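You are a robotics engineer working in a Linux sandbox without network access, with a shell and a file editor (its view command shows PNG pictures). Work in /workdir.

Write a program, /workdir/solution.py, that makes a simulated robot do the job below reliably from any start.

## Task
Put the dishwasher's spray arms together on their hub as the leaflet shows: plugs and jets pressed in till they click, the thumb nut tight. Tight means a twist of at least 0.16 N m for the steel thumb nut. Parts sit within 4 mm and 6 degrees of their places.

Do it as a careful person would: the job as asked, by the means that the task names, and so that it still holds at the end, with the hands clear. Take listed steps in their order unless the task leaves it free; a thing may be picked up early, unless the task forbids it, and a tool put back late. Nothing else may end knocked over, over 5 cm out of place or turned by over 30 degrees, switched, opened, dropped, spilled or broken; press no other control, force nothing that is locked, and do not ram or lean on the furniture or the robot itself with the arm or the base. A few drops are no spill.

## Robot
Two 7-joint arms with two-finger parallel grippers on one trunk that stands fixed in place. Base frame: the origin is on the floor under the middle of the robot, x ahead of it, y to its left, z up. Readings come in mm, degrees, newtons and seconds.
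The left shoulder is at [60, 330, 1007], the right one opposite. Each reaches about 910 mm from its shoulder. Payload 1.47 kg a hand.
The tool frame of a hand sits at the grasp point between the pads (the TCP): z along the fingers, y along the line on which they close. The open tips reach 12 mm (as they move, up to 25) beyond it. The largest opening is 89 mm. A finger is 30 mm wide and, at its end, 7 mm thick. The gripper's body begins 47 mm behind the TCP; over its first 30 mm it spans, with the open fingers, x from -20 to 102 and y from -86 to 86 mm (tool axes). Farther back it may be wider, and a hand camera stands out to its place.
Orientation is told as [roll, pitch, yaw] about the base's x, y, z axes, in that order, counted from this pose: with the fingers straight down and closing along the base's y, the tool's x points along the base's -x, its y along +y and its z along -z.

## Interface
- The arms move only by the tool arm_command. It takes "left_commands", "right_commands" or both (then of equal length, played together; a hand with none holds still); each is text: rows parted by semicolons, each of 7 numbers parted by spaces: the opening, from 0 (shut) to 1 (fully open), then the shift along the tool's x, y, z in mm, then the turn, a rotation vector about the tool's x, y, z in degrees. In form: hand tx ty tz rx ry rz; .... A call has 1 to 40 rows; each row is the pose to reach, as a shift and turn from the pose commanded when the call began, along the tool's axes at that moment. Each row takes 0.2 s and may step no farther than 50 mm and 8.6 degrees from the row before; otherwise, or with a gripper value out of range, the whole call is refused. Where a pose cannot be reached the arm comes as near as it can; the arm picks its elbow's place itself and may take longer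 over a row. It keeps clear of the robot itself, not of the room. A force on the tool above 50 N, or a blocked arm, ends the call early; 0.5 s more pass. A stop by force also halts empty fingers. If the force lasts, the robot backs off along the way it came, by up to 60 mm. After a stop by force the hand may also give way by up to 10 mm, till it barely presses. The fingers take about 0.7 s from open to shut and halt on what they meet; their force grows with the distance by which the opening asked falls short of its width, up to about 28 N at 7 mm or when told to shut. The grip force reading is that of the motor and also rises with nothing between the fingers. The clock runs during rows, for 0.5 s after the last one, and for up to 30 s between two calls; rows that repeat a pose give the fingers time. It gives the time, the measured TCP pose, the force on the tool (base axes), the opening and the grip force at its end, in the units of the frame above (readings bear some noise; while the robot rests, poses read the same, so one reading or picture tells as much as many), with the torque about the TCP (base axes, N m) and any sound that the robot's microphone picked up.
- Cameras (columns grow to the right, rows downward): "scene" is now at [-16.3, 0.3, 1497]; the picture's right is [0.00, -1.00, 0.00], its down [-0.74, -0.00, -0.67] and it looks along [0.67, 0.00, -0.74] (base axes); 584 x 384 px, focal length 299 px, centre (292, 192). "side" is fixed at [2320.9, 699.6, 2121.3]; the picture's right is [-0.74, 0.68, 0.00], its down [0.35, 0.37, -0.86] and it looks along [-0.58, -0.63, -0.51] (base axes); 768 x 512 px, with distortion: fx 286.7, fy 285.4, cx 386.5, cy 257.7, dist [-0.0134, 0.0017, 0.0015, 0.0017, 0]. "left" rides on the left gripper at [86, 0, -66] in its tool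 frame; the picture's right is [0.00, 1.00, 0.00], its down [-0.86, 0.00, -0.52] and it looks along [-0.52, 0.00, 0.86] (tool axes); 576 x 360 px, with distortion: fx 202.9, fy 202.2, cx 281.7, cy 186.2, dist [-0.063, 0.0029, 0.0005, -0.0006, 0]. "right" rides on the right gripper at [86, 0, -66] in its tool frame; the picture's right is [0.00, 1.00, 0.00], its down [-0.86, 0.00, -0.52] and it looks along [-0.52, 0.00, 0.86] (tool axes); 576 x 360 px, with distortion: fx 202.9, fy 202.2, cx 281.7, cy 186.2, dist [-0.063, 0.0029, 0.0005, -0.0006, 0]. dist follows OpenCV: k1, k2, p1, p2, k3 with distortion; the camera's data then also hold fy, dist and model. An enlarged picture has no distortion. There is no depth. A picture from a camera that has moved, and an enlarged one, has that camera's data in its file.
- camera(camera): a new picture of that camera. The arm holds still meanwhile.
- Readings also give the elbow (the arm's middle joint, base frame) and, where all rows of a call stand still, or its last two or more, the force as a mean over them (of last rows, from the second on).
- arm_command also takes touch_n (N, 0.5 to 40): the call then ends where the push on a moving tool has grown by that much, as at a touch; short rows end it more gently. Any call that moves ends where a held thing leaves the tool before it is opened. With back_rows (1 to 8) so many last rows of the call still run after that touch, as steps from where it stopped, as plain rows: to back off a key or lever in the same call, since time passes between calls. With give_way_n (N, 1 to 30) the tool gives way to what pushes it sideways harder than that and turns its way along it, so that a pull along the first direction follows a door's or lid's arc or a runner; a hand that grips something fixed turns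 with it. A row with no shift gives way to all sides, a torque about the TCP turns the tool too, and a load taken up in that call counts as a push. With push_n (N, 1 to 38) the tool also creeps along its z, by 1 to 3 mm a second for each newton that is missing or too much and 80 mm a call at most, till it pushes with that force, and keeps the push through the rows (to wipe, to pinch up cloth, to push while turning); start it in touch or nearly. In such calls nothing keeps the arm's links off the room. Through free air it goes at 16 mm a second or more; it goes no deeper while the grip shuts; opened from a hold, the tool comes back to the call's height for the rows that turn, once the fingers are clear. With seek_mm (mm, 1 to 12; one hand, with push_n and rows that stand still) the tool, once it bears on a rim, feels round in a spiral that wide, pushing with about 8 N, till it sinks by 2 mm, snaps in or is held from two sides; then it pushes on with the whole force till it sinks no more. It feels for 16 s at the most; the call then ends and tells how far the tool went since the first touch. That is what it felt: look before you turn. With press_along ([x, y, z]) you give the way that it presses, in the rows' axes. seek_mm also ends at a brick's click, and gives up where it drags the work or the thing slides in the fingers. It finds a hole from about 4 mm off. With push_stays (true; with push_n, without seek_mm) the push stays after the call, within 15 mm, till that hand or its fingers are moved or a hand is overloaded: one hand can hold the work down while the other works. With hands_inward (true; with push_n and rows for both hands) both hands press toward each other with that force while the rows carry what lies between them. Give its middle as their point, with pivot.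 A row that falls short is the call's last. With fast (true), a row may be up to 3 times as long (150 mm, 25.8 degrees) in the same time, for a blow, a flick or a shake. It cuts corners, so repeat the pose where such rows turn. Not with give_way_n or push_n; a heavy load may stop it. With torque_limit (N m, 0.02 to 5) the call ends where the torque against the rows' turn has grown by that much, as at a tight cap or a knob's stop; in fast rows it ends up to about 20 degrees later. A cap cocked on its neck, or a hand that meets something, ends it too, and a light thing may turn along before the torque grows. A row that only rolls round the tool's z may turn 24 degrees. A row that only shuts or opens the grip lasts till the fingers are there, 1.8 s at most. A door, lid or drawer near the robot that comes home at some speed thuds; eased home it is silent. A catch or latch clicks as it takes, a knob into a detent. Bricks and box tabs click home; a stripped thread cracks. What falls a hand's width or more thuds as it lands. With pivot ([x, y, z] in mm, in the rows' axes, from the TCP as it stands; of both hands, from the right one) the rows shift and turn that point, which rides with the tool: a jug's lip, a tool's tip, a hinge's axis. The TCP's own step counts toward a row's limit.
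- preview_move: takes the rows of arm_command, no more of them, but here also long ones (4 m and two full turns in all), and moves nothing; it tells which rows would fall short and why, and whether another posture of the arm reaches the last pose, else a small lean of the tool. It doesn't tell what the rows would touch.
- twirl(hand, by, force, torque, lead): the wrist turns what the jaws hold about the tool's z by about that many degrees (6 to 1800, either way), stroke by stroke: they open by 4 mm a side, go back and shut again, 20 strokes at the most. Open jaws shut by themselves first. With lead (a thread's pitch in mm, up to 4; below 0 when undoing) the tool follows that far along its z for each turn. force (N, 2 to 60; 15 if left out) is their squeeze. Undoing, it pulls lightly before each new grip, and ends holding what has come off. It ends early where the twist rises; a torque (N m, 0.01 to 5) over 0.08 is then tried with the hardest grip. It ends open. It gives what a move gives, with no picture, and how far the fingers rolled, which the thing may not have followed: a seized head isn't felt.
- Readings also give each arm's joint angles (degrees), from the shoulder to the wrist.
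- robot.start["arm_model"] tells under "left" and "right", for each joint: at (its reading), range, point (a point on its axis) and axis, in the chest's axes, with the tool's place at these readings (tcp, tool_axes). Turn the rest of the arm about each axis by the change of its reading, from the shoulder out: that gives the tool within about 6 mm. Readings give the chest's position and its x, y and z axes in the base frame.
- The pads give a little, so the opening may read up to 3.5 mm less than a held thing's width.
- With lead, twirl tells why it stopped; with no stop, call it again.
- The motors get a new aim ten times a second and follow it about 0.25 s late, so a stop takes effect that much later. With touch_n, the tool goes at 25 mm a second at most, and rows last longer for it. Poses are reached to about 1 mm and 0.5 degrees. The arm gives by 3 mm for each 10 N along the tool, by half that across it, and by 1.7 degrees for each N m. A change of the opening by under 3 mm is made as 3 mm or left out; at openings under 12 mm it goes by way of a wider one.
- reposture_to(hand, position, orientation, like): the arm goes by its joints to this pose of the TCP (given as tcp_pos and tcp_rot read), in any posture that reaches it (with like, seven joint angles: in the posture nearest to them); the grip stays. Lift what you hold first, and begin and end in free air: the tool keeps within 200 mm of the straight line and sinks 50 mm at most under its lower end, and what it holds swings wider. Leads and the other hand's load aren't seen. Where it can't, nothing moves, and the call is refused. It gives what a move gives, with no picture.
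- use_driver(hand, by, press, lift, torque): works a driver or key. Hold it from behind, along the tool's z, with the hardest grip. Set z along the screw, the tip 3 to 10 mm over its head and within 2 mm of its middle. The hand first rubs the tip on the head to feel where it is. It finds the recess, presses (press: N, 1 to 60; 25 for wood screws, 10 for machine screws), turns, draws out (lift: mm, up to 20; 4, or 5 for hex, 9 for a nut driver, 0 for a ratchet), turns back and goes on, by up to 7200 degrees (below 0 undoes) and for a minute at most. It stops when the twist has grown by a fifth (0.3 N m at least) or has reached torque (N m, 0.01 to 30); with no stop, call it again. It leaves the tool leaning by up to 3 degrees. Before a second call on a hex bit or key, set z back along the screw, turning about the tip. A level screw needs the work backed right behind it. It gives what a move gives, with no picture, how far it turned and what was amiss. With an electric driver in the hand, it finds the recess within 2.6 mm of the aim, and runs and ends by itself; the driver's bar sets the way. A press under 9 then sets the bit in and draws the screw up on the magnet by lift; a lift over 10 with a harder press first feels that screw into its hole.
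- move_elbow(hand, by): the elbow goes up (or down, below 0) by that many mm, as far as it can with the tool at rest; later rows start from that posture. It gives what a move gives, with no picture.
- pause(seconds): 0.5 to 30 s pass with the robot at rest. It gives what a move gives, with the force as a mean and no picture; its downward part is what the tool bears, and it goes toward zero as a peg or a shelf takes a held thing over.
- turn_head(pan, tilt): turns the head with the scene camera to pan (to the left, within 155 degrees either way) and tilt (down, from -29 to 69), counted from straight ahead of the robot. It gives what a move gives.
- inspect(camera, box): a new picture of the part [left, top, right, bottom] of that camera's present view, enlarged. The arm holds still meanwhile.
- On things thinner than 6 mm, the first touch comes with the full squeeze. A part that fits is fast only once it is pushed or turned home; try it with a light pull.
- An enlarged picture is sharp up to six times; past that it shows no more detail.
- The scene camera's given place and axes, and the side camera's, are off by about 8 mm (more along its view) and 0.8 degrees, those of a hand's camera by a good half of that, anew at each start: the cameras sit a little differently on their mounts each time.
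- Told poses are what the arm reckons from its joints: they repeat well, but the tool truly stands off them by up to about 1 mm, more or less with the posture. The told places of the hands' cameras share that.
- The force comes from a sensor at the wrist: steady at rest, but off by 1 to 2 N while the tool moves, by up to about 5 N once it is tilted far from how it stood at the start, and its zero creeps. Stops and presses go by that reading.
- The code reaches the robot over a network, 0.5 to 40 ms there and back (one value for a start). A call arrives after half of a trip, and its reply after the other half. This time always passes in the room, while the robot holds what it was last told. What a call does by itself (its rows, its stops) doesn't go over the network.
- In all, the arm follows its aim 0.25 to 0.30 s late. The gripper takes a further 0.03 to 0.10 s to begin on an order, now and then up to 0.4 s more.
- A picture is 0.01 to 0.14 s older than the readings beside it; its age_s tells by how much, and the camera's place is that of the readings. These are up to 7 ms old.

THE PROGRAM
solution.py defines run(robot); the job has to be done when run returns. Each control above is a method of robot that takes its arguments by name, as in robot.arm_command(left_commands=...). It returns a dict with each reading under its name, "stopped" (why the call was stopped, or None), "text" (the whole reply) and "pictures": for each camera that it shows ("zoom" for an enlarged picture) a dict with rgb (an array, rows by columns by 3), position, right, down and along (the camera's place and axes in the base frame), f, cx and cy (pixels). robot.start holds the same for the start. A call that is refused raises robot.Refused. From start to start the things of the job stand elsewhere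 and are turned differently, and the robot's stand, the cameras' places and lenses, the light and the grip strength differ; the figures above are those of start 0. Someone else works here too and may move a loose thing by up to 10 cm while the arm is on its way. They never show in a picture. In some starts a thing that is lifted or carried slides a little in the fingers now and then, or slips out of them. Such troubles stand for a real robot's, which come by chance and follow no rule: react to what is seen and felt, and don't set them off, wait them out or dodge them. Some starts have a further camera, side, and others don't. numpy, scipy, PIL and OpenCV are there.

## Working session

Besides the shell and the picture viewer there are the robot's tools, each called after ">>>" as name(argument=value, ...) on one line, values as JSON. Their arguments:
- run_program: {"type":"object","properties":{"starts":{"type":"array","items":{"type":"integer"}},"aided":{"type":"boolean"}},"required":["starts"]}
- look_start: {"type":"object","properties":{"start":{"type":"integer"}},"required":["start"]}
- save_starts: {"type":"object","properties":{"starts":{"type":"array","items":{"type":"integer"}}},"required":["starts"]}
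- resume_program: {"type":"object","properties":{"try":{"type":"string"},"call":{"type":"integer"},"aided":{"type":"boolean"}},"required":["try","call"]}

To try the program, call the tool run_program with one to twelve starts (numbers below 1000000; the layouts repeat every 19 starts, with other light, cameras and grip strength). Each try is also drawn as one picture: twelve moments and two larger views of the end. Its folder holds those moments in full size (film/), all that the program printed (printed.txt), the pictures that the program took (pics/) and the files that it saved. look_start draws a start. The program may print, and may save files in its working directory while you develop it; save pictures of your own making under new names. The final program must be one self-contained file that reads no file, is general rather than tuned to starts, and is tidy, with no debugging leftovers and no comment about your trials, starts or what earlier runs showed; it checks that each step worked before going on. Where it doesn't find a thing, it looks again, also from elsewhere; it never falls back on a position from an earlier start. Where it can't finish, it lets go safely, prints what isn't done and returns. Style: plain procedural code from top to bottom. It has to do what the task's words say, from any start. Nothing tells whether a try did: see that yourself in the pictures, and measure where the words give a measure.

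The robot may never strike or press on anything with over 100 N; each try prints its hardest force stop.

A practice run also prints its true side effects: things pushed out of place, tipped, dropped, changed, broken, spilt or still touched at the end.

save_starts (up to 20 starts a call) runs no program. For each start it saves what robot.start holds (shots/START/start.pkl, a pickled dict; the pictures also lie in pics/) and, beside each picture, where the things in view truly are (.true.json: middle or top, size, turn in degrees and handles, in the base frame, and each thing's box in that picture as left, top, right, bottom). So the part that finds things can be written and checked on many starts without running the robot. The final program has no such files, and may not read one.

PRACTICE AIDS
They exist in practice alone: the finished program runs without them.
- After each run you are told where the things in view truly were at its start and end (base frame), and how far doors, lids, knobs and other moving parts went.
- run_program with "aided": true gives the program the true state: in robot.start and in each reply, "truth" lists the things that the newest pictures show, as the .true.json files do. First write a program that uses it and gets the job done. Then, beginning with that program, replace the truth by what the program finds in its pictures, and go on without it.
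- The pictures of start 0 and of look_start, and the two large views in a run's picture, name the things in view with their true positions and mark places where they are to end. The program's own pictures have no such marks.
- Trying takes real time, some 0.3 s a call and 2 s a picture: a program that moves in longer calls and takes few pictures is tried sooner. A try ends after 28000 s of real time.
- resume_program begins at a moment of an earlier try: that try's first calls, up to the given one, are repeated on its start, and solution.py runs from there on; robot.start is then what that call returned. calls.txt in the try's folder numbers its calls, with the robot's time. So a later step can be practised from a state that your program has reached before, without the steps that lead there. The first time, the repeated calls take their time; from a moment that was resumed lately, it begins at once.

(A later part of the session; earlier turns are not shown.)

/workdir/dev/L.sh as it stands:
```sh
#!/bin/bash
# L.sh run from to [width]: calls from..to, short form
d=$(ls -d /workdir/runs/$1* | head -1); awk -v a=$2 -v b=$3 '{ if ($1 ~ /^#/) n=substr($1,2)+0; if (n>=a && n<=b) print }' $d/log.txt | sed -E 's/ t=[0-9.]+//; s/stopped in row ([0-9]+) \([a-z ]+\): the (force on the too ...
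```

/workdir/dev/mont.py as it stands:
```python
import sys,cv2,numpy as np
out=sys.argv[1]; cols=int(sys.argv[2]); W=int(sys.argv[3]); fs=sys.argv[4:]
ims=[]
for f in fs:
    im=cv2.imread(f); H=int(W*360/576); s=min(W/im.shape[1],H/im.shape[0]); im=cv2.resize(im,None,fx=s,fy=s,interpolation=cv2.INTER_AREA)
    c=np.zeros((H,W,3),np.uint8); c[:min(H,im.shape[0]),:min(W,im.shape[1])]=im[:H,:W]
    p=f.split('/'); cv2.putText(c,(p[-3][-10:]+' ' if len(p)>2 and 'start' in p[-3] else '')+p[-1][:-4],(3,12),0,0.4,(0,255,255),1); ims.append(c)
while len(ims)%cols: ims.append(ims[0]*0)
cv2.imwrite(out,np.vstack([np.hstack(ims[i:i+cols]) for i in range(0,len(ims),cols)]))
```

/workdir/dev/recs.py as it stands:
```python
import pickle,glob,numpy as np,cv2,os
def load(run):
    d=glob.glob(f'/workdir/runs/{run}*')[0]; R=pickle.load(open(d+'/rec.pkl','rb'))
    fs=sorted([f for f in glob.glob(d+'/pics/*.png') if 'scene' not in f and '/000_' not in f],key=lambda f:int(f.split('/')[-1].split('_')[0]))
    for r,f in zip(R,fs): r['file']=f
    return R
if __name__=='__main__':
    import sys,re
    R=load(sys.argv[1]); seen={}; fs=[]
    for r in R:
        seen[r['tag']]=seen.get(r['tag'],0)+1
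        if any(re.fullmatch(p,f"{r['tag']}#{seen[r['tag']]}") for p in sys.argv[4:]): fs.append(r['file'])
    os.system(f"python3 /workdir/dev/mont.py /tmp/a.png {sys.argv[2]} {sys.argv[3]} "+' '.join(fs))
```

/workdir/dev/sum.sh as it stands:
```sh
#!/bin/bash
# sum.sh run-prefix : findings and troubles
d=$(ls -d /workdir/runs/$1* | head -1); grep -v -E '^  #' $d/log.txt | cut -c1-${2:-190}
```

```bash
cd /workdir && dev/L.sh 033_start110 165 250 150 | grep -v -E 'reposture' | head -90
```

```text
  #166 r p=659.7 -227.2 796.7 r=-0.2 -0.4 -89.9 F=0.5 -0.5 -0.1 w=52.0 
  #167 r p=660.1 -228.9 774.4 r=-0.2 0.1 -90 F=0.3 -0.7 0.6 w=52.0 
  #168 r p=659.9 -228.9 774.5 r=0.2 0.1 -89.5 F=0.1 -0.8 0.3 w=33.5 
  #169 r p=660.3 -229 799.1 r=0.2 0.1 -89.5 F=0 -0.5 -0.2 w=33.5 
> 59 see_held right q=[0.64] plug mid=[14.   0.8 13.7] pitch=-90.9 err=[ 1.1  0.  -0.6] tyaw=-179.0 tilt=90
  #171 r p=660.4 -229.1 928.8 r=0.3 0.1 -89.5 F=0.3 -0.6 0 w=33.5 
  #175 r p=848.3 -175.2 860.9 r=43.3 -1 -59.4 F=0.3 -0.4 0 w=33.2 
> 60 see_end right 1 q=[0.2, 0.59] [859.  -84.1 804. ] open={1, -1} yaw=-58.3 err=[-0.6 -1.2 -2. ] tyaw=-58.0
  #177 r p=849.1 -152.5 849.7 r=42.9 -0.9 -58.6 F=0.3 -0.6 0 w=33.2 
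  #178 r p=878.2 -134.1 813.4 r=42.9 -0.9 -58.6 F=0 -0.3 0.4 w=33.2 
  #179 r p=872.3 -124.7 814.2 r=43 -0.8 -59.1 F=0.3 -0.1 0.4 w=33.2 
> 61 see_held right q=[0.59] plug mid=[14.  -0.5 13.1] pitch=-90.9 err=[-0.4 -0.4  0.1] tyaw=30.0 tilt=89
  #181 r p=871.3 -120.9 814.1 r=42.9 -0.8 -58.6 F=-0.1 -0.4 0.4 w=33.2 
  #182 r p=869.6 -117.6 814.4 r=42.9 -0.8 -58.6 F=0.3 -0.5 0.5 w=33.2 
  #183 r p=868.2 -115.2 814.2 r=43.4 -1.1 -58.6 F=0.3 -0.5 0.3 w=33.2 
  #184 r p=865.7 -112.7 814.2 r=43.4 -1.1 -58.6 F=0.5 -1.1 0 w=33.2 STOP6 force on the tool changed
  #185 r p=884.8 -142.4 813.3 r=43.4 -1 -58.6 F=0 0.2 0.2 w=33.2 
the plugs: the plug did not go into the tube
  #186 r p=884.8 -141.2 928 r=43.1 -0.8 -58.7 F=-0.1 -0.6 0.5 w=33.2 
  #189 r p=852.7 -175 862.3 r=43.2 -0.8 -58.7 F=0 -0.5 0.6 w=33.2 
> 62 see_end right 1 q=[0.26, 0.54] [858.7 -83.7 803.9] open={1, -1} yaw=-58.4 err=[ 2.1  1.  -2.1] tyaw=-59.0
  #191 r p=849.3 -150.9 850.5 r=42.5 -1 -58.7 F=0 -0.2 0.1 w=33.2 
  #192 r p=879.3 -133.6 814.1 r=43 -1.1 -58.8 F=0.2 -0.9 0.6 w=33.2 
  #193 r p=872.8 -123.1 813.9 r=43.2 -0.6 -58.8 F=0.2 -0.1 0.4 w=33.2 
> 63 see_held right q=[0.57] plug mid=[14.1 -0.5 13.4] pitch=-90.9 err=[ 0.1  0.4 -0.4] tyaw=30.0 tilt=89
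  #195 r p=871.1 -121.1 815.1 r=43 -1.1 -58.9 F=0.2 -0.3 0.6 w=33.2 
  #196 r p=869 -117.1 813.8 r=42.9 -0.7 -58.8 F=0 -0.5 0.3 w=33.2 
  #197 r p=868 -114.6 814.8 r=42.9 -0.8 -58.8 F=0 -0.5 0.5 w=33.2 
  #198 r p=865.4 -113.1 814.7 r=42.9 -0.8 -58.8 F=1 -1.5 0.6 w=33.2 STOP6 force on the tool changed
  #199 r p=884.5 -142.4 814.5 r=42.9 -0.7 -58.8 F=0.4 -0.4 0.4 w=33.2 
the plugs: the plug did not go into the tube
  #200 r p=883.8 -141.6 927.3 r=42.9 -0.7 -58.8 F=0.4 0.2 -0.1 w=33.2 
  #203 r p=851.9 -174.8 863.2 r=42.9 -0.8 -58.8 F=0 0 0.1 w=33.2 
> 64 see_end right 1 q=[0.26, 0.66] [858.5 -83.9 804. ] open={1, -1} yaw=-58.4 err=[ 1.9  0.8 -2. ] tyaw=-59.0
  #205 r p=849.2 -151.1 850.3 r=43.3 -1.1 -58.8 F=-0.5 -0.2 0.1 w=33.2 
  #206 r p=879.2 -133.1 813.6 r=43 -0.8 -58.7 F=-0.1 0.1 -0.2 w=33.2 
  #207 r p=873.5 -123.3 813.6 r=43 -0.8 -58.7 F=0.1 -0.7 0.5 w=33.2 
> 65 see_held right q=[0.57] plug mid=[14.1 -0.7 13.2] pitch=-90.9 err=[-0.5  0.   0.3] tyaw=30.0 tilt=89
  #209 r p=872.3 -119.4 813.3 r=43 -0.8 -59.2 F=-0.2 -0.5 0.3 w=33.2 
  #210 r p=869.7 -117.6 813.3 r=43 -0.8 -58.7 F=0.1 -0.4 0.2 w=33.2 
  #211 r p=868.5 -114.2 813.2 r=43 -0.8 -58.7 F=-0.1 -0.5 0.3 w=33.2 
  #212 r p=867.1 -111.9 813.5 r=43 -1.1 -59.1 F=0.7 -1.5 0.2 w=33.2 STOP6 force on the tool changed
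  #213 r p=885 -141.1 813.2 r=43 -1.1 -58.6 F=0.1 -0.2 0.6 w=33.2 
the plugs: the plug did not go into the tube
  #214 r p=885.7 -141.5 927.9 r=42.9 -1.1 -58.6 F=0 -0.2 0.2 w=33.2 
  #217 r p=852 -174.7 862.4 r=43.2 -0.9 -58.9 F=-0.2 -0.1 0.6 w=33.2 
> 66 see_end right 1 q=[0.29, 0.64] [859.1 -83.8 804.2] open={1, -1} yaw=-58.3 err=[-0.6 -1.  -1.8] tyaw=-58.0
  #219 r p=849.7 -150.9 851.7 r=42.7 -0.7 -58.4 F=0.2 -0.4 0.5 w=33.2 
  #220 r p=879.8 -134.3 815.5 r=43 -0.8 -58.8 F=0.3 -0.2 0.3 w=33.2 
  #221 r p=873.7 -123.4 815.5 r=43 -0.8 -58.8 F=0.1 -0.1 0.3 w=33.2 
> 67 see_held right q=[0.59] plug mid=[13.9 -0.7 13.1] pitch=-91.0 err=[-0.3 -0.3  0.2] tyaw=30.0 tilt=89
  #223 r p=871.6 -120 816.6 r=43 -0.8 -58.8 F=-0.2 -0.4 0.5 w=33.2 
  #224 r p=869.6 -116.6 815.2 r=43.1 -1.1 -58.6 F=0.1 0 0.1 w=33.2 
  #225 r p=868.3 -115.3 815.9 r=43.1 -1.2 -58.6 F=0.3 -0.5 0.2 w=33.2 
  #226 r p=860.3 -105 816 r=43.1 -1.3 -58.9 F=0.7 -1.3 0.7 w=33.2 STOP11 force on the tool changed
  #227 r p=860.9 -104.1 816 r=43.1 -1.3 -58.5 F=0.3 -0.2 0.9 w=48.8 
  #228 r p=822.5 -127 863.3 r=42.9 -1.2 -58.6 F=0 -0.3 0.5 w=48.8 
  #229 r p=823.1 -127.1 927.1 r=42.8 -1.2 -58.6 F=0.4 -0.4 0.3 w=48.8 
  #232 r p=569.9 -200.2 1009.3 r=0 32.9 179.7 F=-0.3 -0.3 0.5 w=88.8 
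> 69 examine right plug 14 q=[0.28, 0.67, 0.29] [ 659.8 -146.2  759.1] z=[-0.  1.  0.] yaw=90.6 err=[ 0.8 -0.2 -1.9] tyaw=1.0 tilt=90
  #238 r p=659.9 -132.9 858.2 r=0.1 0.4 -89.3 F=0.2 -0.3 0.4 w=52.0 
> 70 examine right plug 14 q=[0.3, 0.72, 0.35] [ 659.  -146.4  759.8] z=[-0.  1.  0.] yaw=90.5 err=[ 0.  -0.4 -1.2] tyaw=1.0 tilt=90
  #240 r p=658.4 -133.6 809 r=-0.2 -0.1 -89.8 F=-0.2 -0.6 0.2 w=52.0 
> 71 examine right plug 6 q=[0.46, 0.75, 0.41] [ 659.5 -146.1  760.1] z=[-0.  1.  0.] yaw=90.7 err=[ 0.5 -0.1 -0.9] tyaw=1.0 tilt=90
  #242 r p=659.4 -132 796 r=-0.1 -0.1 -89.1 F=0.1 -0.4 0.3 w=52.0 
  #243 r p=659.7 -132.5 773.7 r=-0.1 -0.1 -89.1 F=0 -0.4 0.6 w=52.0 
  #244 r p=659.2 -132.5 774 r=0.4 -0.1 -89.1 F=-0.5 -0.4 0.6 w=33.5 
  #245 r p=659.4 -133 798.7 r=0.4 -0.1 -89.1 F=0 0 0 w=33.5 
> 72 see_held right q=[0.73] plug mid=[-13.5   1.   13.7] pitch=90.3 err=[ 0.7 -0.5 -1. ] tyaw=1.0 tilt=90
  #247 r p=660.1 -133.1 928.2 r=0 0 -89.1 F=0.1 -0.2 -0.1 w=33.5 
```

```bash
cd /workdir && for d in runs/029* runs/033*; do echo "$(basename $d) $(grep -E 'calibrate right' $d/log.txt | grep -oE '\[-?[0-9.]+, [^]]*\] table' | tail -1)"; grep -E 'see_held right.* plug' $d/log.txt | sed -E 's/> [0-9]+ see_held right //; s/ tyaw.*//; s/plug //' | head -4 | paste - - ; done
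```

```text
029_start11 [-1.17, -0.39, 2.96, 0.37, 0.32, 0.01] table
q=[0.66] mid=[14.  -0.  14.3] pitch=-91.2 err=[ 0.4 -0.4 -2.4]	q=[0.6] mid=[14.1 -1.2 14.2] pitch=-91.5 err=[ 0.6  0.7 -2.7]
q=[0.75] mid=[-13.6   0.2  16.1] pitch=90.3 err=[-0.3 -0.7 -3. ]	q=[0.69] mid=[-13.7  -0.9  16.1] pitch=89.0 err=[ 0.8 -0.4 -2.3]
029_start12 [0.33, -2.08, -5.82, -0.21, -0.21, 0.0] table
q=[0.67] mid=[12.5 -0.1 13.3] pitch=-91.7 err=[-0.6 -0.7 -1.5]	q=[0.58] mid=[12.8 -1.4 12.8] pitch=-91.8 err=[-0.6 -0.  -2.3]
q=[0.73] mid=[-13.9  -0.3  13.1] pitch=90.1 err=[-1.   0.  -2.5]	q=[0.73] mid=[-13.8  -1.2  12.3] pitch=90.4 err=[ 0.1  0.  -2.4]
029_start13 [1.09, -3.91, -12.91, 0.15, 0.24, 0.11] table
q=[0.78] mid=[-13.9  -0.4  14.8] pitch=90.0 err=[-0.6 -0.1 -3.6]	q=[0.76] mid=[-13.8  -1.5  13.8] pitch=90.5 err=[-0.4  0.7 -3.1]
q=[0.7] mid=[13.3 -0.  14.7] pitch=-90.8 err=[-0.4  0.1 -2.6]	q=[0.6] mid=[13.3 -1.3 14.4] pitch=-91.0 err=[ 1.   0.5 -2.8]
029_start5 [-0.78, -1.15, -0.32, 0.09, 0.22, 0.01] table
q=[0.65] mid=[12.5  0.3 14.3] pitch=-90.7 err=[ 0.1  0.1 -2.8]	q=[0.57] mid=[12.8 -0.9 13.8] pitch=-90.8 err=[ 1.   0.8 -1.9]
q=[0.77] mid=[-13.6   0.5  15.1] pitch=90.5 err=[ 0.7  0.1 -3.4]	q=[0.69] mid=[-13.6  -0.5  13.7] pitch=90.8 err=[ 1.1 -0.  -2.2]
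029_start7 [4.58, -0.14, -5.6, -0.19, 0.06, 0.01] table
q=[0.68] mid=[13.6 -0.9 14.7] pitch=-90.7 err=[-0.5 -0.2 -1.9]	q=[0.59] mid=[13.3 -1.6 14.1] pitch=-90.9 err=[ 0.7 -0.7 -2.4]
q=[0.76] mid=[-14.   -1.   15.1] pitch=90.0 err=[-0.7 -1.  -3. ]	q=[0.66] mid=[-13.3  -1.6  13.9] pitch=90.7 err=[ 0.2  0.3 -1.9]
029_start8 [2.2, -0.65, 5.41, 0.11, 0.4, -0.02] table
q=[0.66] mid=[12.9 -0.4 14.3] pitch=-91.2 err=[-0.4 -0.4 -2.4]	q=[0.54] mid=[13.3 -1.4 12.7] pitch=-91.1 err=[ 0.5 -0.1 -2.7]
q=[0.76] mid=[-13.3  -0.8  14.9] pitch=89.7 err=[-0.2 -1.5 -2.4]	q=[0.69] mid=[-13.5  -2.1  14. ] pitch=89.8 err=[ 0.7 -0.6 -3. ]
033_start101 [3.75, 0.47, -2.14, 0.11, -0.15, 0.01] table
q=[0.75] mid=[-13.7  -0.4  13.8] pitch=90.2 err=[-0.1  0.2 -2.2]	q=[0.71] mid=[-13.8  -1.6  13. ] pitch=90.1 err=[-1.   1.  -2.4]
q=[0.67] mid=[13.6 -0.5 14.9] pitch=-90.5 err=[ 0.1  0.9 -2.1]	q=[0.6] mid=[13.9 -1.6 13.9] pitch=-90.9 err=[-0.1  0.4 -2.3]
033_start102 [-0.71, 1.57, 3.39, 0.07, 0.06, 0.02] table
q=[0.64] mid=[13.4 -0.3 13.7] pitch=-90.5 err=[-0.1  0.2 -2. ]	q=[0.56] mid=[14.1 -1.  13. ] pitch=-90.7 err=[-0.6  0.5 -1.2]
q=[0.57] mid=[14.1 -1.  12.6] pitch=-90.9 err=[-0.3  1.  -1.3]	q=[0.54] mid=[13.9 -1.1 12.6] pitch=-90.6 err=[ 0.2  0.8 -1.4]
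033_start103 [-4.09, 1.27, -1.78, -0.11, -0.3, -0.01] table
q=[0.66] mid=[13.2 -0.6 14.7] pitch=-91.0 err=[-0.3 -0.2 -1.7]	q=[0.61] mid=[13.1 -1.9 13.4] pitch=-90.9 err=[-0.3 -0.7 -2.1]
q=[0.74] mid=[-13.6  -0.5  14.2] pitch=90.2 err=[-0.6 -0.1 -1.7]	q=[0.72] mid=[-13.4  -2.1  13. ] pitch=90.1 err=[-0.6 -0.1 -3. ]
033_start104 [-2.01, 2.56, 6.63, 0.11, -0.2, 0.03] table
q=[0.7] mid=[13.6  0.  14.2] pitch=-91.1 err=[-0.2 -1.  -2. ]	q=[0.62] mid=[13.8 -0.7 13.7] pitch=-91.4 err=[-0.1  0.2 -1.9]
q=[0.78] mid=[-13.7   0.4  15.4] pitch=90.2 err=[ 0.3 -0.6 -2.4]	q=[0.76] mid=[-13.4  -0.8  14.5] pitch=90.8 err=[ 0.5 -0.5 -1.9]
033_start105 [-2.78, 5.61, 6.42, 0.2, -0.16, 0.04] table
q=[0.65] mid=[13.  -0.1 13.8] pitch=-91.0 err=[ 0.5  0.3 -1.8]	q=[0.64] mid=[13.2 -0.9 13.5] pitch=-91.1 err=[ 1.   1.3 -1.8]
q=[0.76] mid=[-13.   -0.   14.6] pitch=90.3 err=[ 0.5  0.1 -2.4]	q=[0.71] mid=[-12.9  -0.5  13.7] pitch=90.7 err=[ 0.9  0.8 -0.8]
033_start106 [-2.15, 0.71, -6.62, -0.1, -0.27, -0.07] table
q=[0.65] mid=[14.  -0.4 14. ] pitch=-90.7 err=[-0.5 -0.  -2. ]	q=[0.62] mid=[14.  -1.5 13.8] pitch=-90.9 err=[-0.4 -0.5 -1.2]
q=[0.77] mid=[-13.   -0.7  14.1] pitch=90.6 err=[-0.4  0.4 -1.4]	q=[0.74] mid=[-13.   -1.3  13.5] pitch=91.0 err=[-0.  -0.  -1.3]
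033_start107 [-1.69, 0.52, 1.08, 0.05, -0.11, -0.0] table
q=[0.66] mid=[13.8 -0.1 14.2] pitch=-90.7 err=[-0.4  0.1 -2. ]	q=[0.65] mid=[13.8 -1.  13.4] pitch=-91.2 err=[-0.3  0.9 -1.5]
q=[0.75] mid=[-13.8  -0.1  14.5] pitch=90.8 err=[-0.5  0.4 -1.8]	q=[0.72] mid=[-13.5  -1.3  13.7] pitch=91.1 err=[-0.1  0.2 -1.9]
033_start108 [1.51, 0.94, -8.38, 0.05, 0.29, 0.02] table
q=[0.7] mid=[13.7  0.3 14.5] pitch=-90.7 err=[ 0.7 -1.  -2.3]	q=[0.67] mid=[13.6 -0.9 13.9] pitch=-90.5 err=[ 1.4 -0.1 -2.3]
q=[0.8] mid=[-13.2   0.4  15. ] pitch=90.8 err=[ 0.  -0.9 -3.2]	q=[0.75] mid=[-13.2  -1.   14.4] pitch=91.1 err=[ 1.1 -0.8 -2. ]
033_start109 [-3.27, 0.68, 10.55, 0.33, -0.04, -0.03] table
q=[0.65] mid=[12.9 -0.5 15. ] pitch=-90.6 err=[-0.3  0.4 -2.8]	q=[0.62] mid=[13.2 -1.3 14.5] pitch=-90.7 err=[-0.1  1.2 -2.9]
q=[0.75] mid=[-14.1  -0.6  14.3] pitch=90.3 err=[-0.  -0.  -2.4]	q=[0.76] mid=[-14.2  -1.5  13.8] pitch=90.4 err=[ 0.2  0.6 -2.7]
033_start110 [-1.94, -0.22, 4.73, -0.46, 0.14, 0.03] table
q=[0.64] mid=[14.   0.8 13.7] pitch=-90.9 err=[ 1.1  0.  -0.6]	q=[0.59] mid=[14.  -0.5 13.1] pitch=-90.9 err=[-0.4 -0.4  0.1]
q=[0.57] mid=[14.1 -0.5 13.4] pitch=-90.9 err=[ 0.1  0.4 -0.4]	q=[0.57] mid=[14.1 -0.7 13.2] pitch=-90.9 err=[-0.5  0.   0.3]
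033_start111 [3.04, -5.12, -0.74, -0.12, -0.03, -0.0] table
q=[0.67] mid=[14.5 -0.1 14.4] pitch=-91.0 err=[-0.5  0.7 -1.5]	q=[0.59] mid=[14.  -1.2 14.2] pitch=-91.5 err=[-0.2  0.6 -2.1]
q=[0.78] mid=[-13.5  -0.1  14.7] pitch=90.0 err=[ 0.1 -0.2 -1.8]	q=[0.72] mid=[-13.9  -1.4  14. ] pitch=89.8 err=[-0.  -0.4 -2.2]
033_start112 [-0.24, -3.26, 3.85, 0.11, -0.41, 0.01] table
q=[0.66] mid=[13.9  0.4 14.4] pitch=-90.7 err=[ 0.5  0.2 -1.5]	q=[0.61] mid=[14.1 -1.1 13.6] pitch=-90.8 err=[ 0.3  0.9 -1.1]
q=[0.76] mid=[-13.9   0.4  13.7] pitch=90.4 err=[ 0.6  0.6 -1.3]	q=[0.76] mid=[-14.   -1.1  13.8] pitch=90.3 err=[ 0.6  0.7 -1.3]
```

```bash
cd /workdir && python3 dev/off.py 3 033_start110:59,61,74 033_start102:59,68,85 033_start101:59,61,68
```

```text
(no output)
```

View /tmp/m.png

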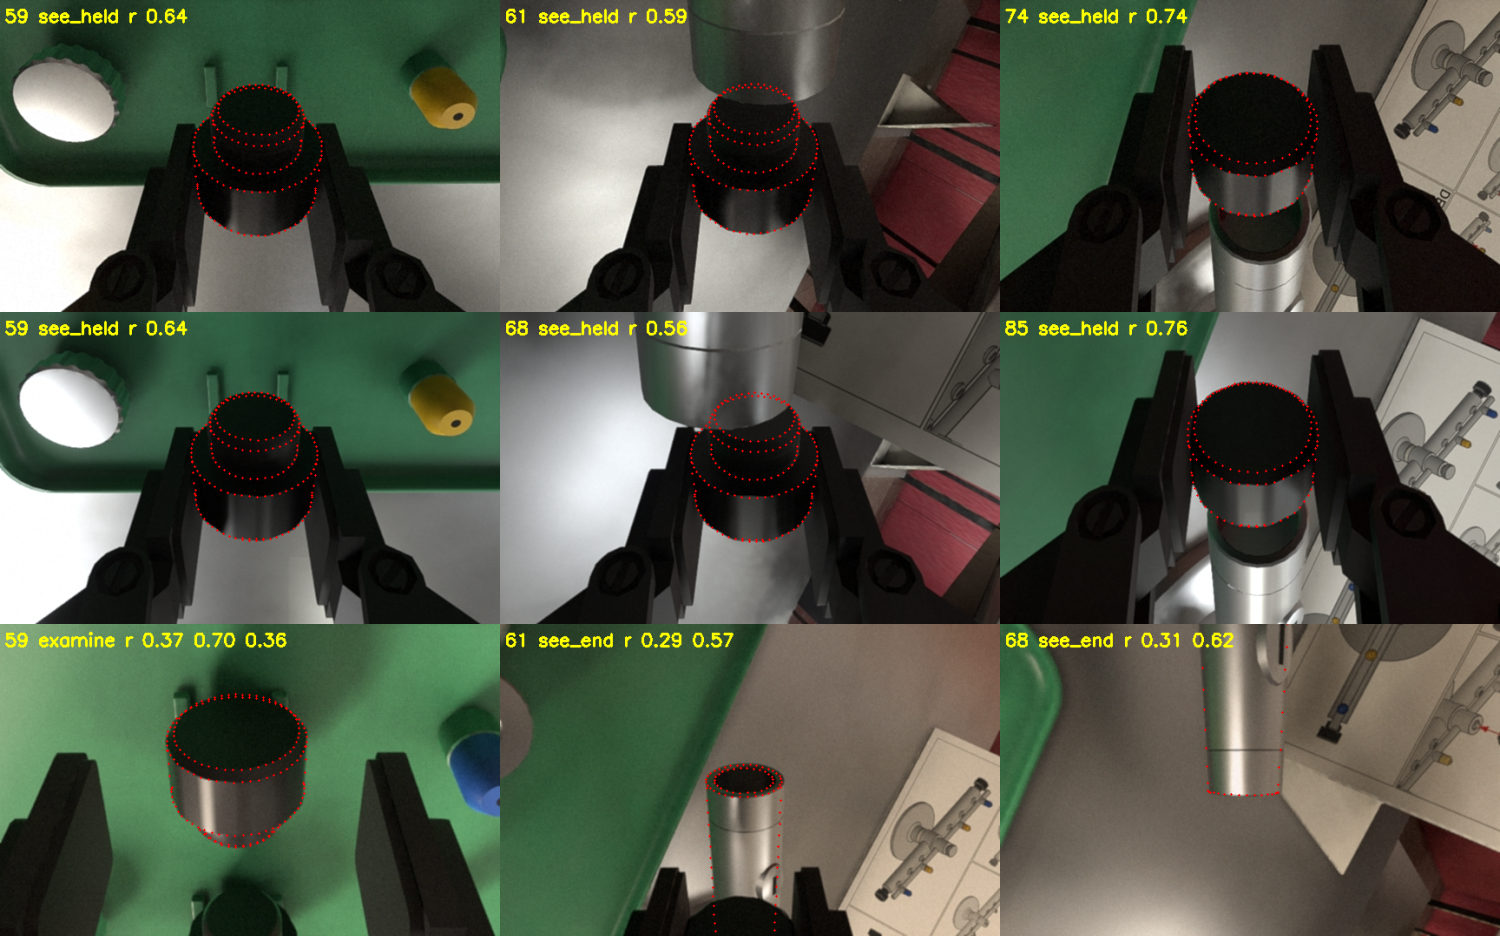

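```bash
cd /workdir && dev/sum.sh 033_start106 170 | sed -n '/== the plugs/,/== the thin arm/p' | head -40; dev/sum.sh 033_start112 170 | sed -n '/== the plugs/,/== the thin arm/p' | head -30
```

```text
== the plugs # 157 cpu 8
> 56 examine right plug 14 q=[0.35, 0.74, 0.35] [ 626.  -262.7  759. ] z=[-0.2 -1.   0. ] yaw=-100.6 err=[-0.  -0.7 -2. ] tyaw=170.0 tilt=90
> 57 examine right plug 14 q=[0.38, 0.73, 0.3] [ 625.5 -262.4  759.1] z=[-0.2 -1.   0. ] yaw=-100.8 err=[-0.5 -0.4 -1.9] tyaw=170.0 tilt=90
> 58 examine right plug 6 q=[0.37, 0.72, 0.31] [ 625.4 -262.5  759.4] z=[-0.2 -1.   0. ] yaw=-100.9 err=[-0.6 -0.5 -1.6] tyaw=170.0 tilt=90
> 59 see_held right q=[0.65] plug mid=[14.  -0.4 14. ] pitch=-90.7 err=[-0.5 -0.  -2. ] tyaw=170.0 tilt=90
> 60 see_end right 1 q=[0.3, 0.68] [848.7 -86.3 803.8] open={1, -1} yaw=-58.5 err=[-1.  -1.5 -2.2] tyaw=-58.0
> 61 see_held right q=[0.62] plug mid=[14.  -1.5 13.8] pitch=-90.9 err=[-0.4 -0.5 -1.2] tyaw=31.0 tilt=90
> 63 examine right plug 14 q=[0.29, 0.23, 0.29] [ 633.1 -190.9  756.6] z=[ 0.  0. -1.] yaw=180.0 err=[-4.9  4.1 -4.4] tyaw=-11.0 tilt=90
> 64 examine right plug 14 q=[0.17, 0.19, 0.15] [448.2 129.1 755.1] z=[ 0.9 -0.5  0. ] yaw=-29.1 err=[-189.8  324.1   -5.9] tyaw=-11.0 tilt=90
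> 65 examine right plug 14 q=[0.19, 0.49, 0.24] [ 711.2 -595.5  755.1] z=[-1.  -0.3  0. ] yaw=-164.8 err=[  73.2 -400.5   -5.9] tyaw=-11.0 tilt=90
> 66 examine right plug 14 q=[0.21, 0.28, 0.26] [ 711.5 -588.2  755. ] z=[ 0.2 -1.   0. ] yaw=-79.3 err=[  73.5 -393.2   -6. ] tyaw=-11.0 tilt=90
the plugs: the plug is not where it was
> 68 examine right plug 14 q=[0.23, 0.28, 0.32] [ 632.8 -191.3  756.7] z=[ 0.  0. -1.] yaw=180.0 err=[-5.2  3.7 -4.3] tyaw=-11.0 tilt=90
> 69 examine right plug 14 q=[0.16, 0.19, 0.15] [448.9 136.7 755.1] z=[ 0.9 -0.4  0. ] yaw=-25.9 err=[-189.1  331.7   -5.9] tyaw=-11.0 tilt=90
> 70 examine right plug 14 q=[0.2, 0.47, 0.22] [ 710.9 -594.1  755. ] z=[-1.  -0.3  0. ] yaw=-164.8 err=[  72.9 -399.1   -6. ] tyaw=-11.0 tilt=90
> 71 examine right plug 14 q=[0.21, 0.27, 0.23] [ 432.9 -128.4  755.2] z=[ 1. -0.  0.] yaw=-0.7 err=[-205.1   66.6   -5.8] tyaw=-11.0 tilt=90
> 72 examine right plug 14 q=[0.18, 0.28, 0.27] [ 711.5 -588.2  755.3] z=[ 0.2 -1.   0. ] yaw=-79.0 err=[  73.5 -393.2   -5.7] tyaw=-11.0 tilt=90
the plugs: the plug is not where it was
> 74 examine right plug 14 q=[0.28, 0.29, 0.3] [ 632.8 -192.1  756.6] z=[ 0.  0. -1.] yaw=180.0 err=[-5.2  2.9 -4.4] tyaw=-11.0 tilt=90
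> 75 examine right plug 14 q=[0.2, 0.2, 0.14] [448.8 136.5 755.1] z=[ 0.9 -0.5  0. ] yaw=-28.0 err=[-189.2  331.5   -5.9] tyaw=-11.0 tilt=90
> 76 examine right plug 14 q=[0.21, 0.29, 0.22] [ 432.1 -119.8  755.2] z=[1.  0.2 0. ] yaw=13.3 err=[-205.9   75.2   -5.8] tyaw=-11.0 tilt=90
> 77 examine right plug 14 q=[0.23, 0.49, 0.16] [ 711.4 -596.1  755. ] z=[-1.  -0.3  0. ] yaw=-164.9 err=[  73.4 -401.1   -6. ] tyaw=-11.0 tilt=90
> 78 examine right plug 14 q=[0.27, 0.28, 0.27] [ 711.  -590.1  755.1] z=[ 0.2 -1.   0. ] yaw=-79.4 err=[  73.  -395.1   -5.9] tyaw=-11.0 tilt=90
the plugs: the plug is not where it was
> 80 examine right plug 14 q=[0.29, 0.32, 0.31] [ 634.3 -191.7  759.1] z=[ 1.  -0.2  0. ] yaw=-11.5 err=[-3.7  3.3 -1.9] tyaw=-11.0 tilt=90
> 81 examine right plug 14 q=[0.15, 0.18, 0.12] [449.4 135.7 755.2] z=[ 0.3 -1.   0. ] yaw=-73.2 err=[-188.6  330.7   -5.8] tyaw=-11.0 tilt=90
> 82 examine right plug 14 q=[0.25, 0.33, 0.2] [ 712.  -595.3  755.2] z=[-1.  -0.3  0. ] yaw=-162.0 err=[  74.  -400.3   -5.8] tyaw=-11.0 tilt=90
> 83 examine right plug 14 q=[0.24, 0.28, 0.22] [ 431.6 -118.8  755.2] z=[1.  0.2 0. ] yaw=13.7 err=[-206.4   76.2   -5.8] tyaw=-11.0 tilt=90
> 85 examine right plug 14 q=[0.25, 0.22, 0.26] [ 888.8 -108.6  752.5] z=[ 0.  0. -1.] yaw=180.0 err=[ 37.8 -18.6 -52.5] tyaw=31.0 tilt=90
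> 86 examine right plug 14 q=[0.24, 0.28, 0.19] [ 757.8 -464.3  755.1] z=[1. 0. 0.] yaw=0.7 err=[ 119.8 -269.3   -5.9] tyaw=-11.0 tilt=90
> 88 examine right plug 14 q=[0.36, 0.6, 0.31] [ 638.5 -196.   759.3] z=[0.2 1.  0. ] yaw=80.0 err=[ 0.5 -1.  -1.7] tyaw=-11.0 tilt=90
> 89 examine right plug 14 q=[0.34, 0.76, 0.32] [ 638.  -194.6  759.4] z=[0.2 1.  0. ] yaw=79.3 err=[-0.   0.4 -1.6] tyaw=-11.0 tilt=90
> 90 examine right plug 6 q=[0.35, 0.79, 0.42] [ 637.9 -194.6  759.4] z=[0.2 1.  0. ] yaw=79.4 err=[-0.1  0.4 -1.6] tyaw=-11.0 tilt=90
> 91 see_held right q=[0.77] plug mid=[-13.   -0.7  14.1] pitch=90.6 err=[-0.4  0.4 -1.4] tyaw=-11.0 tilt=90
> 92 see_end right -1 q=[0.23, 0.6] [634.8 263.  804. ] open={-1} yaw=-58.6 err=[-0.6 -1.8 -2. ] tyaw=-59.0
> 93 see_held right q=[0.74] plug mid=[-13.   -1.3  13.5] pitch=91.0 err=[-0.  -0.  -1.3] tyaw=-148.0 tilt=90
> 94 see_end right 1 q=[0.63] [850.5 -87.2 804.4] open=set() yaw=-58.2 err=[-0.1 -1.4 -1.6] tyaw=-58.0
> 95 see_end left -1 q=[0.7] [634.6 263.6 806.1] open=set() yaw=-58.6 err=[1.2 1.7 0.1] tyaw=-58.0
== the thin arm # 316 cpu 13
== the plugs # 152 cpu 8
> 56 examine right plug 14 q=[0.35, 0.71, 0.33] [ 614.  -253.4  758.9] z=[ 0. -1.  0.] yaw=-89.0 err=[ 1.  -0.4 -2.1] tyaw=-179.0 tilt=90
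> 57 examine right plug 14 q=[0.37, 0.71, 0.42] [ 613.8 -253.3  759.2] z=[ 0. -1.  0.] yaw=-89.3 err=[ 0.8 -0.3 -1.8] tyaw=-179.0 tilt=90
> 58 examine right plug 6 q=[0.42, 0.71, 0.33] [ 613.9 -253.   759.6] z=[ 0. -1.  0.] yaw=-89.5 err=[ 0.9  0.  -1.4] tyaw=-179.0 tilt=90
> 59 see_held right q=[0.66] plug mid=[13.9  0.4 14.4] pitch=-90.7 err=[ 0.5  0.2 -1.5] tyaw=-179.0 tilt=90
> 60 see_end right 1 q=[0.32, 0.65] [839.4 -90.6 803.8] open={1, -1} yaw=-58.6 err=[-1.2 -1.7 -2.2] tyaw=-58.0
> 61 see_held right q=[0.61] plug mid=[14.1 -1.1 13.6] pitch=-90.8 err=[ 0.3  0.9 -1.1] tyaw=29.0 tilt=89
> 63 examine right plug 14 q=[0.31, 0.36, 0.32] [ 610.9 -182.4  758.9] z=[1. 0. 0.] yaw=1.7 err=[-2.1  1.6 -2.1] tyaw=1.0 tilt=90
> 64 examine right plug 14 q=[0.17, 0.2, 0.16] [448.1 119.8 754.8] z=[ 1.  -0.2  0. ] yaw=-12.0 err=[-164.9  303.8   -6.2] tyaw=1.0 tilt=90
> 65 examine right plug 14 q=[0.22, 0.3, 0.24] [ 436.9 -122.8  755.1] z=[1.  0.3 0. ] yaw=15.1 err=[-176.1   61.2   -5.9] tyaw=1.0 tilt=90
> 66 examine right plug 14 q=[0.24, 0.49, 0.21] [ 714.9 -588.5  754.9] z=[-1.  -0.3  0. ] yaw=-164.5 err=[ 101.9 -404.5   -6.1] tyaw=1.0 tilt=90
> 67 examine right plug 14 q=[0.22, 0.23, 0.31] [ 701.6 -585.9  752.4] z=[ 0.  0. -1.] yaw=180.0 err=[  88.6 -401.9   -8.6] tyaw=1.0 tilt=90
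the plugs: the plug is not where it was
> 69 examine right plug 14 q=[0.32, 0.35, 0.26] [ 610.4 -182.4  759. ] z=[1. 0. 0.] yaw=2.4 err=[-2.6  1.6 -2. ] tyaw=1.0 tilt=90
> 70 examine right plug 14 q=[0.2, 0.18, 0.16] [450.4 122.  752.3] z=[0. 0. 1.] yaw=0.0 err=[-162.6  306.    -8.7] tyaw=1.0 tilt=90
> 71 examine right plug 14 q=[0.2, 0.28, 0.25] [ 437.4 -131.3  755.1] z=[1. 0. 0.] yaw=1.2 err=[-175.6   52.7   -5.9] tyaw=1.0 tilt=90
> 72 examine right plug 14 q=[0.26, 0.51, 0.21] [ 714.4 -588.4  754.9] z=[-1.  -0.3  0. ] yaw=-164.5 err=[ 101.4 -404.4   -6.1] tyaw=1.0 tilt=90
> 73 examine right plug 14 q=[0.23, 0.26, 0.32] [ 700.6 -585.8  752.4] z=[ 0.  0. -1.] yaw=180.0 err=[  87.6 -401.8   -8.6] tyaw=1.0 tilt=90
the plugs: the plug is not where it was
> 75 examine right plug 14 q=[0.28, 0.37, 0.3] [ 610.8 -182.4  759. ] z=[1. 0. 0.] yaw=1.4 err=[-2.2  1.6 -2. ] tyaw=1.0 tilt=90
> 76 examine right plug 14 q=[0.19, 0.19, 0.18] [450.7 124.3 752.4] z=[0. 0. 1.] yaw=0.0 err=[-162.3  308.3   -8.6] tyaw=1.0 tilt=90
> 77 examine right plug 14 q=[0.25, 0.3, 0.25] [ 436.2 -120.3  755. ] z=[1.  0.3 0. ] yaw=16.7 err=[-176.8   63.7   -6. ] tyaw=1.0 tilt=90
> 78 examine right plug 14 q=[0.21, 0.49, 0.2] [ 714.8 -587.3  755. ] z=[-1.  -0.3  0. ] yaw=-164.5 err=[ 101.8 -403.3   -6. ] tyaw=1.0 tilt=90
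> 79 examine right plug 14 q=[0.21, 0.27, 0.31] [ 701.4 -584.6  752.3] z=[ 0.  0. -1.] yaw=180.0 err=[  88.4 -400.6   -8.7] tyaw=1.0 tilt=90
the plugs: the plug is not where it was
> 81 examine right plug 14 q=[0.29, 0.66, 0.3] [ 612.9 -184.4  758.9] z=[-0.  1.  0.] yaw=91.1 err=[-0.1 -0.4 -2.1] tyaw=1.0 tilt=90
> 82 examine right plug 14 q=[0.33, 0.75, 0.41] [ 613.3 -184.2  759.5] z=[-0.  1.  0.] yaw=90.7 err=[ 0.3 -0.2 -1.5] tyaw=1.0 tilt=90
> 83 examine right plug 6 q=[0.41, 0.78, 0.44] [ 613.1 -183.8  759.4] z=[-0.  1.  0.] yaw=90.9 err=[ 0.1  0.2 -1.6] tyaw=1.0 tilt=90
> 84 see_held right q=[0.76] plug mid=[-13.9   0.4  13.7] pitch=90.4 err=[ 0.6  0.6 -1.3] tyaw=1.0 tilt=90
> 85 see_end right -1 q=[0.28, 0.56] [626.2 260.2 804.1] open={-1} yaw=-58.8 err=[-0.2 -0.6 -1.9] tyaw=-59.0
```

```bash
cd /workdir && python3 dev/off.py 3 033_start106:62,63,65,74,80,88 033_start112:63,75,81
```

```text
(no output)
```

View /tmp/m.png

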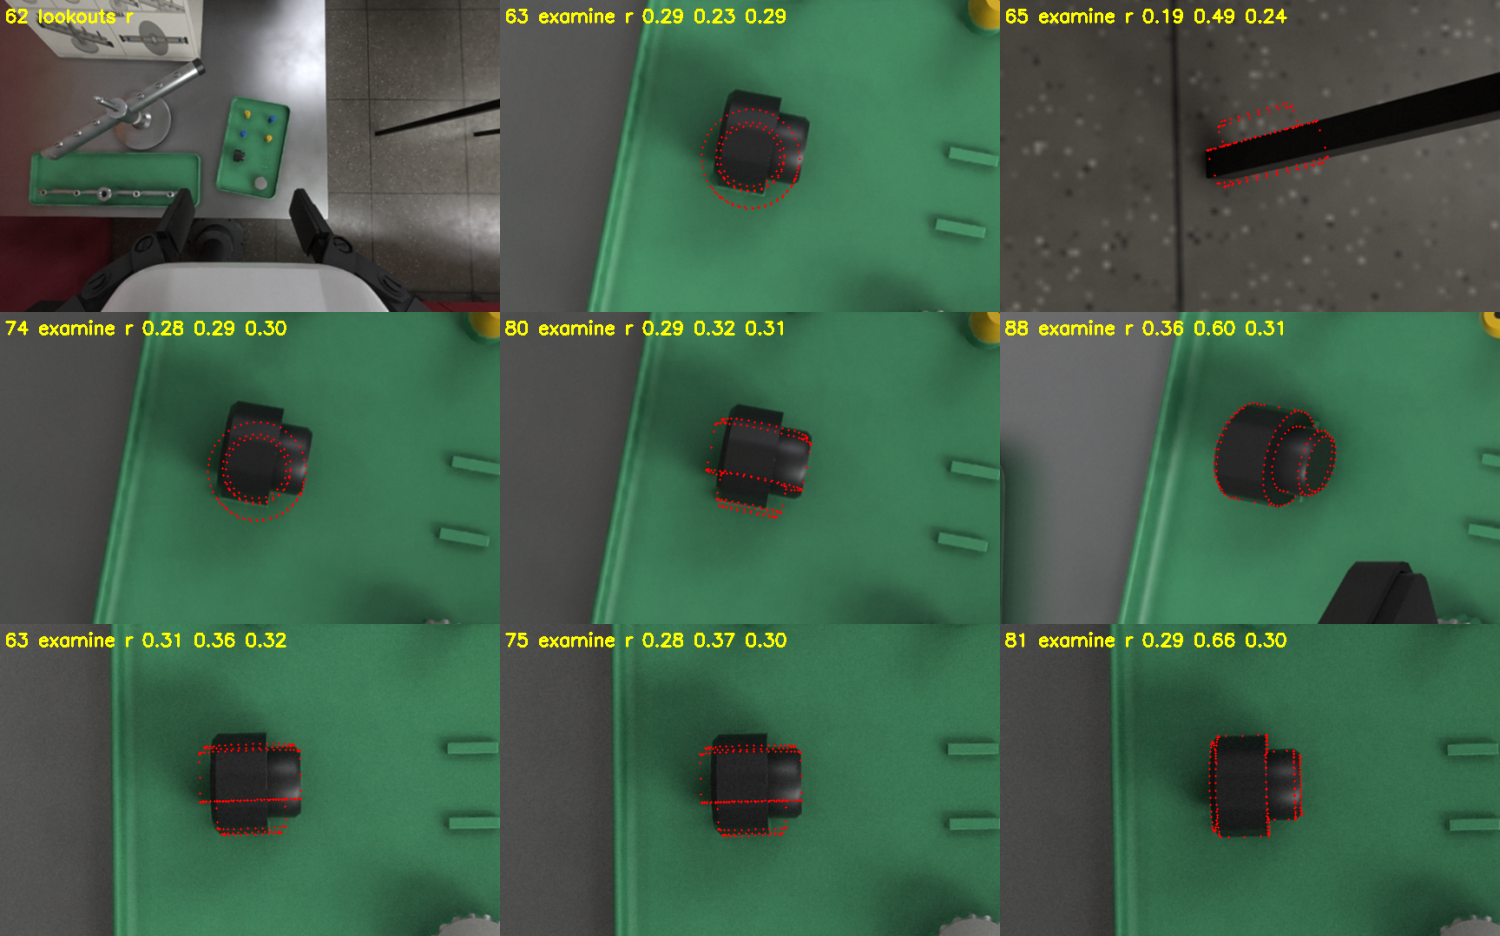

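```bash
cd /workdir && cat dev/recs.py; ls dev; ls runs | tr '\n' ' '; nproc; du -sh runs
```

```text
import pickle,glob,numpy as np,cv2,os
def load(run):
    d=glob.glob(f'/workdir/runs/{run}*')[0]; R=pickle.load(open(d+'/rec.pkl','rb'))
    fs=sorted([f for f in glob.glob(d+'/pics/*.png') if 'scene' not in f and '/000_' not in f],key=lambda f:int(f.split('/')[-1].split('_')[0]))
    for r,f in zip(R,fs): r['file']=f
    return R
if __name__=='__main__':
    import sys,re
    R=load(sys.argv[1]); seen={}; fs=[]
    for r in R:
        seen[r['tag']]=seen.get(r['tag'],0)+1
        if any(re.fullmatch(p,f"{r['tag']}#{seen[r['tag']]}") for p in sys.argv[4:]): fs.append(r['file'])
    os.system(f"python3 /workdir/dev/mont.py /tmp/a.png {sys.argv[2]} {sys.argv[3]} "+' '.join(fs))
L.sh
a1.py
base0.py
build.sh
c1.py
cal1.py
dbg.py
e1.py
e2.py
e3.py
e4.py
e5.py
e6.py
e7.py
e8.py
e9.py
ed.py
geo.py
j1.py
kin.py
lint.py
log.sh
mont.py
off.py
p1.py
p2.py
p3.py
recs.py
res.py
sum.sh
tr.sh
002_start0 003_start0 004_start0 005_start0 006_start0 007_start0 008_start0 009_start0 010_start0 011_start14 011_start9 012_start3 013_start3 014_start3 015_start3 016_start1 016_start4 017_start14 018_start14 019_start14 020_start14 021_start14 022_start10 022_start18 022_start3 022_start9 023_start9 024_start9 025_start9 026_start10 027_start0 027_start1 027_start2 027_start4 028_start2 028_start5 028_start6 028_start7 029_start11 029_start12 029_start13 029_start5 029_start7 029_start8 030_start7 031_start7 032_start7 033_start101 033_start102 033_start103 033_start104 033_start105 033_start106 033_start107 033_start108 033_start109 033_start110 033_start111 033_start112 2
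1.7G	runs
```

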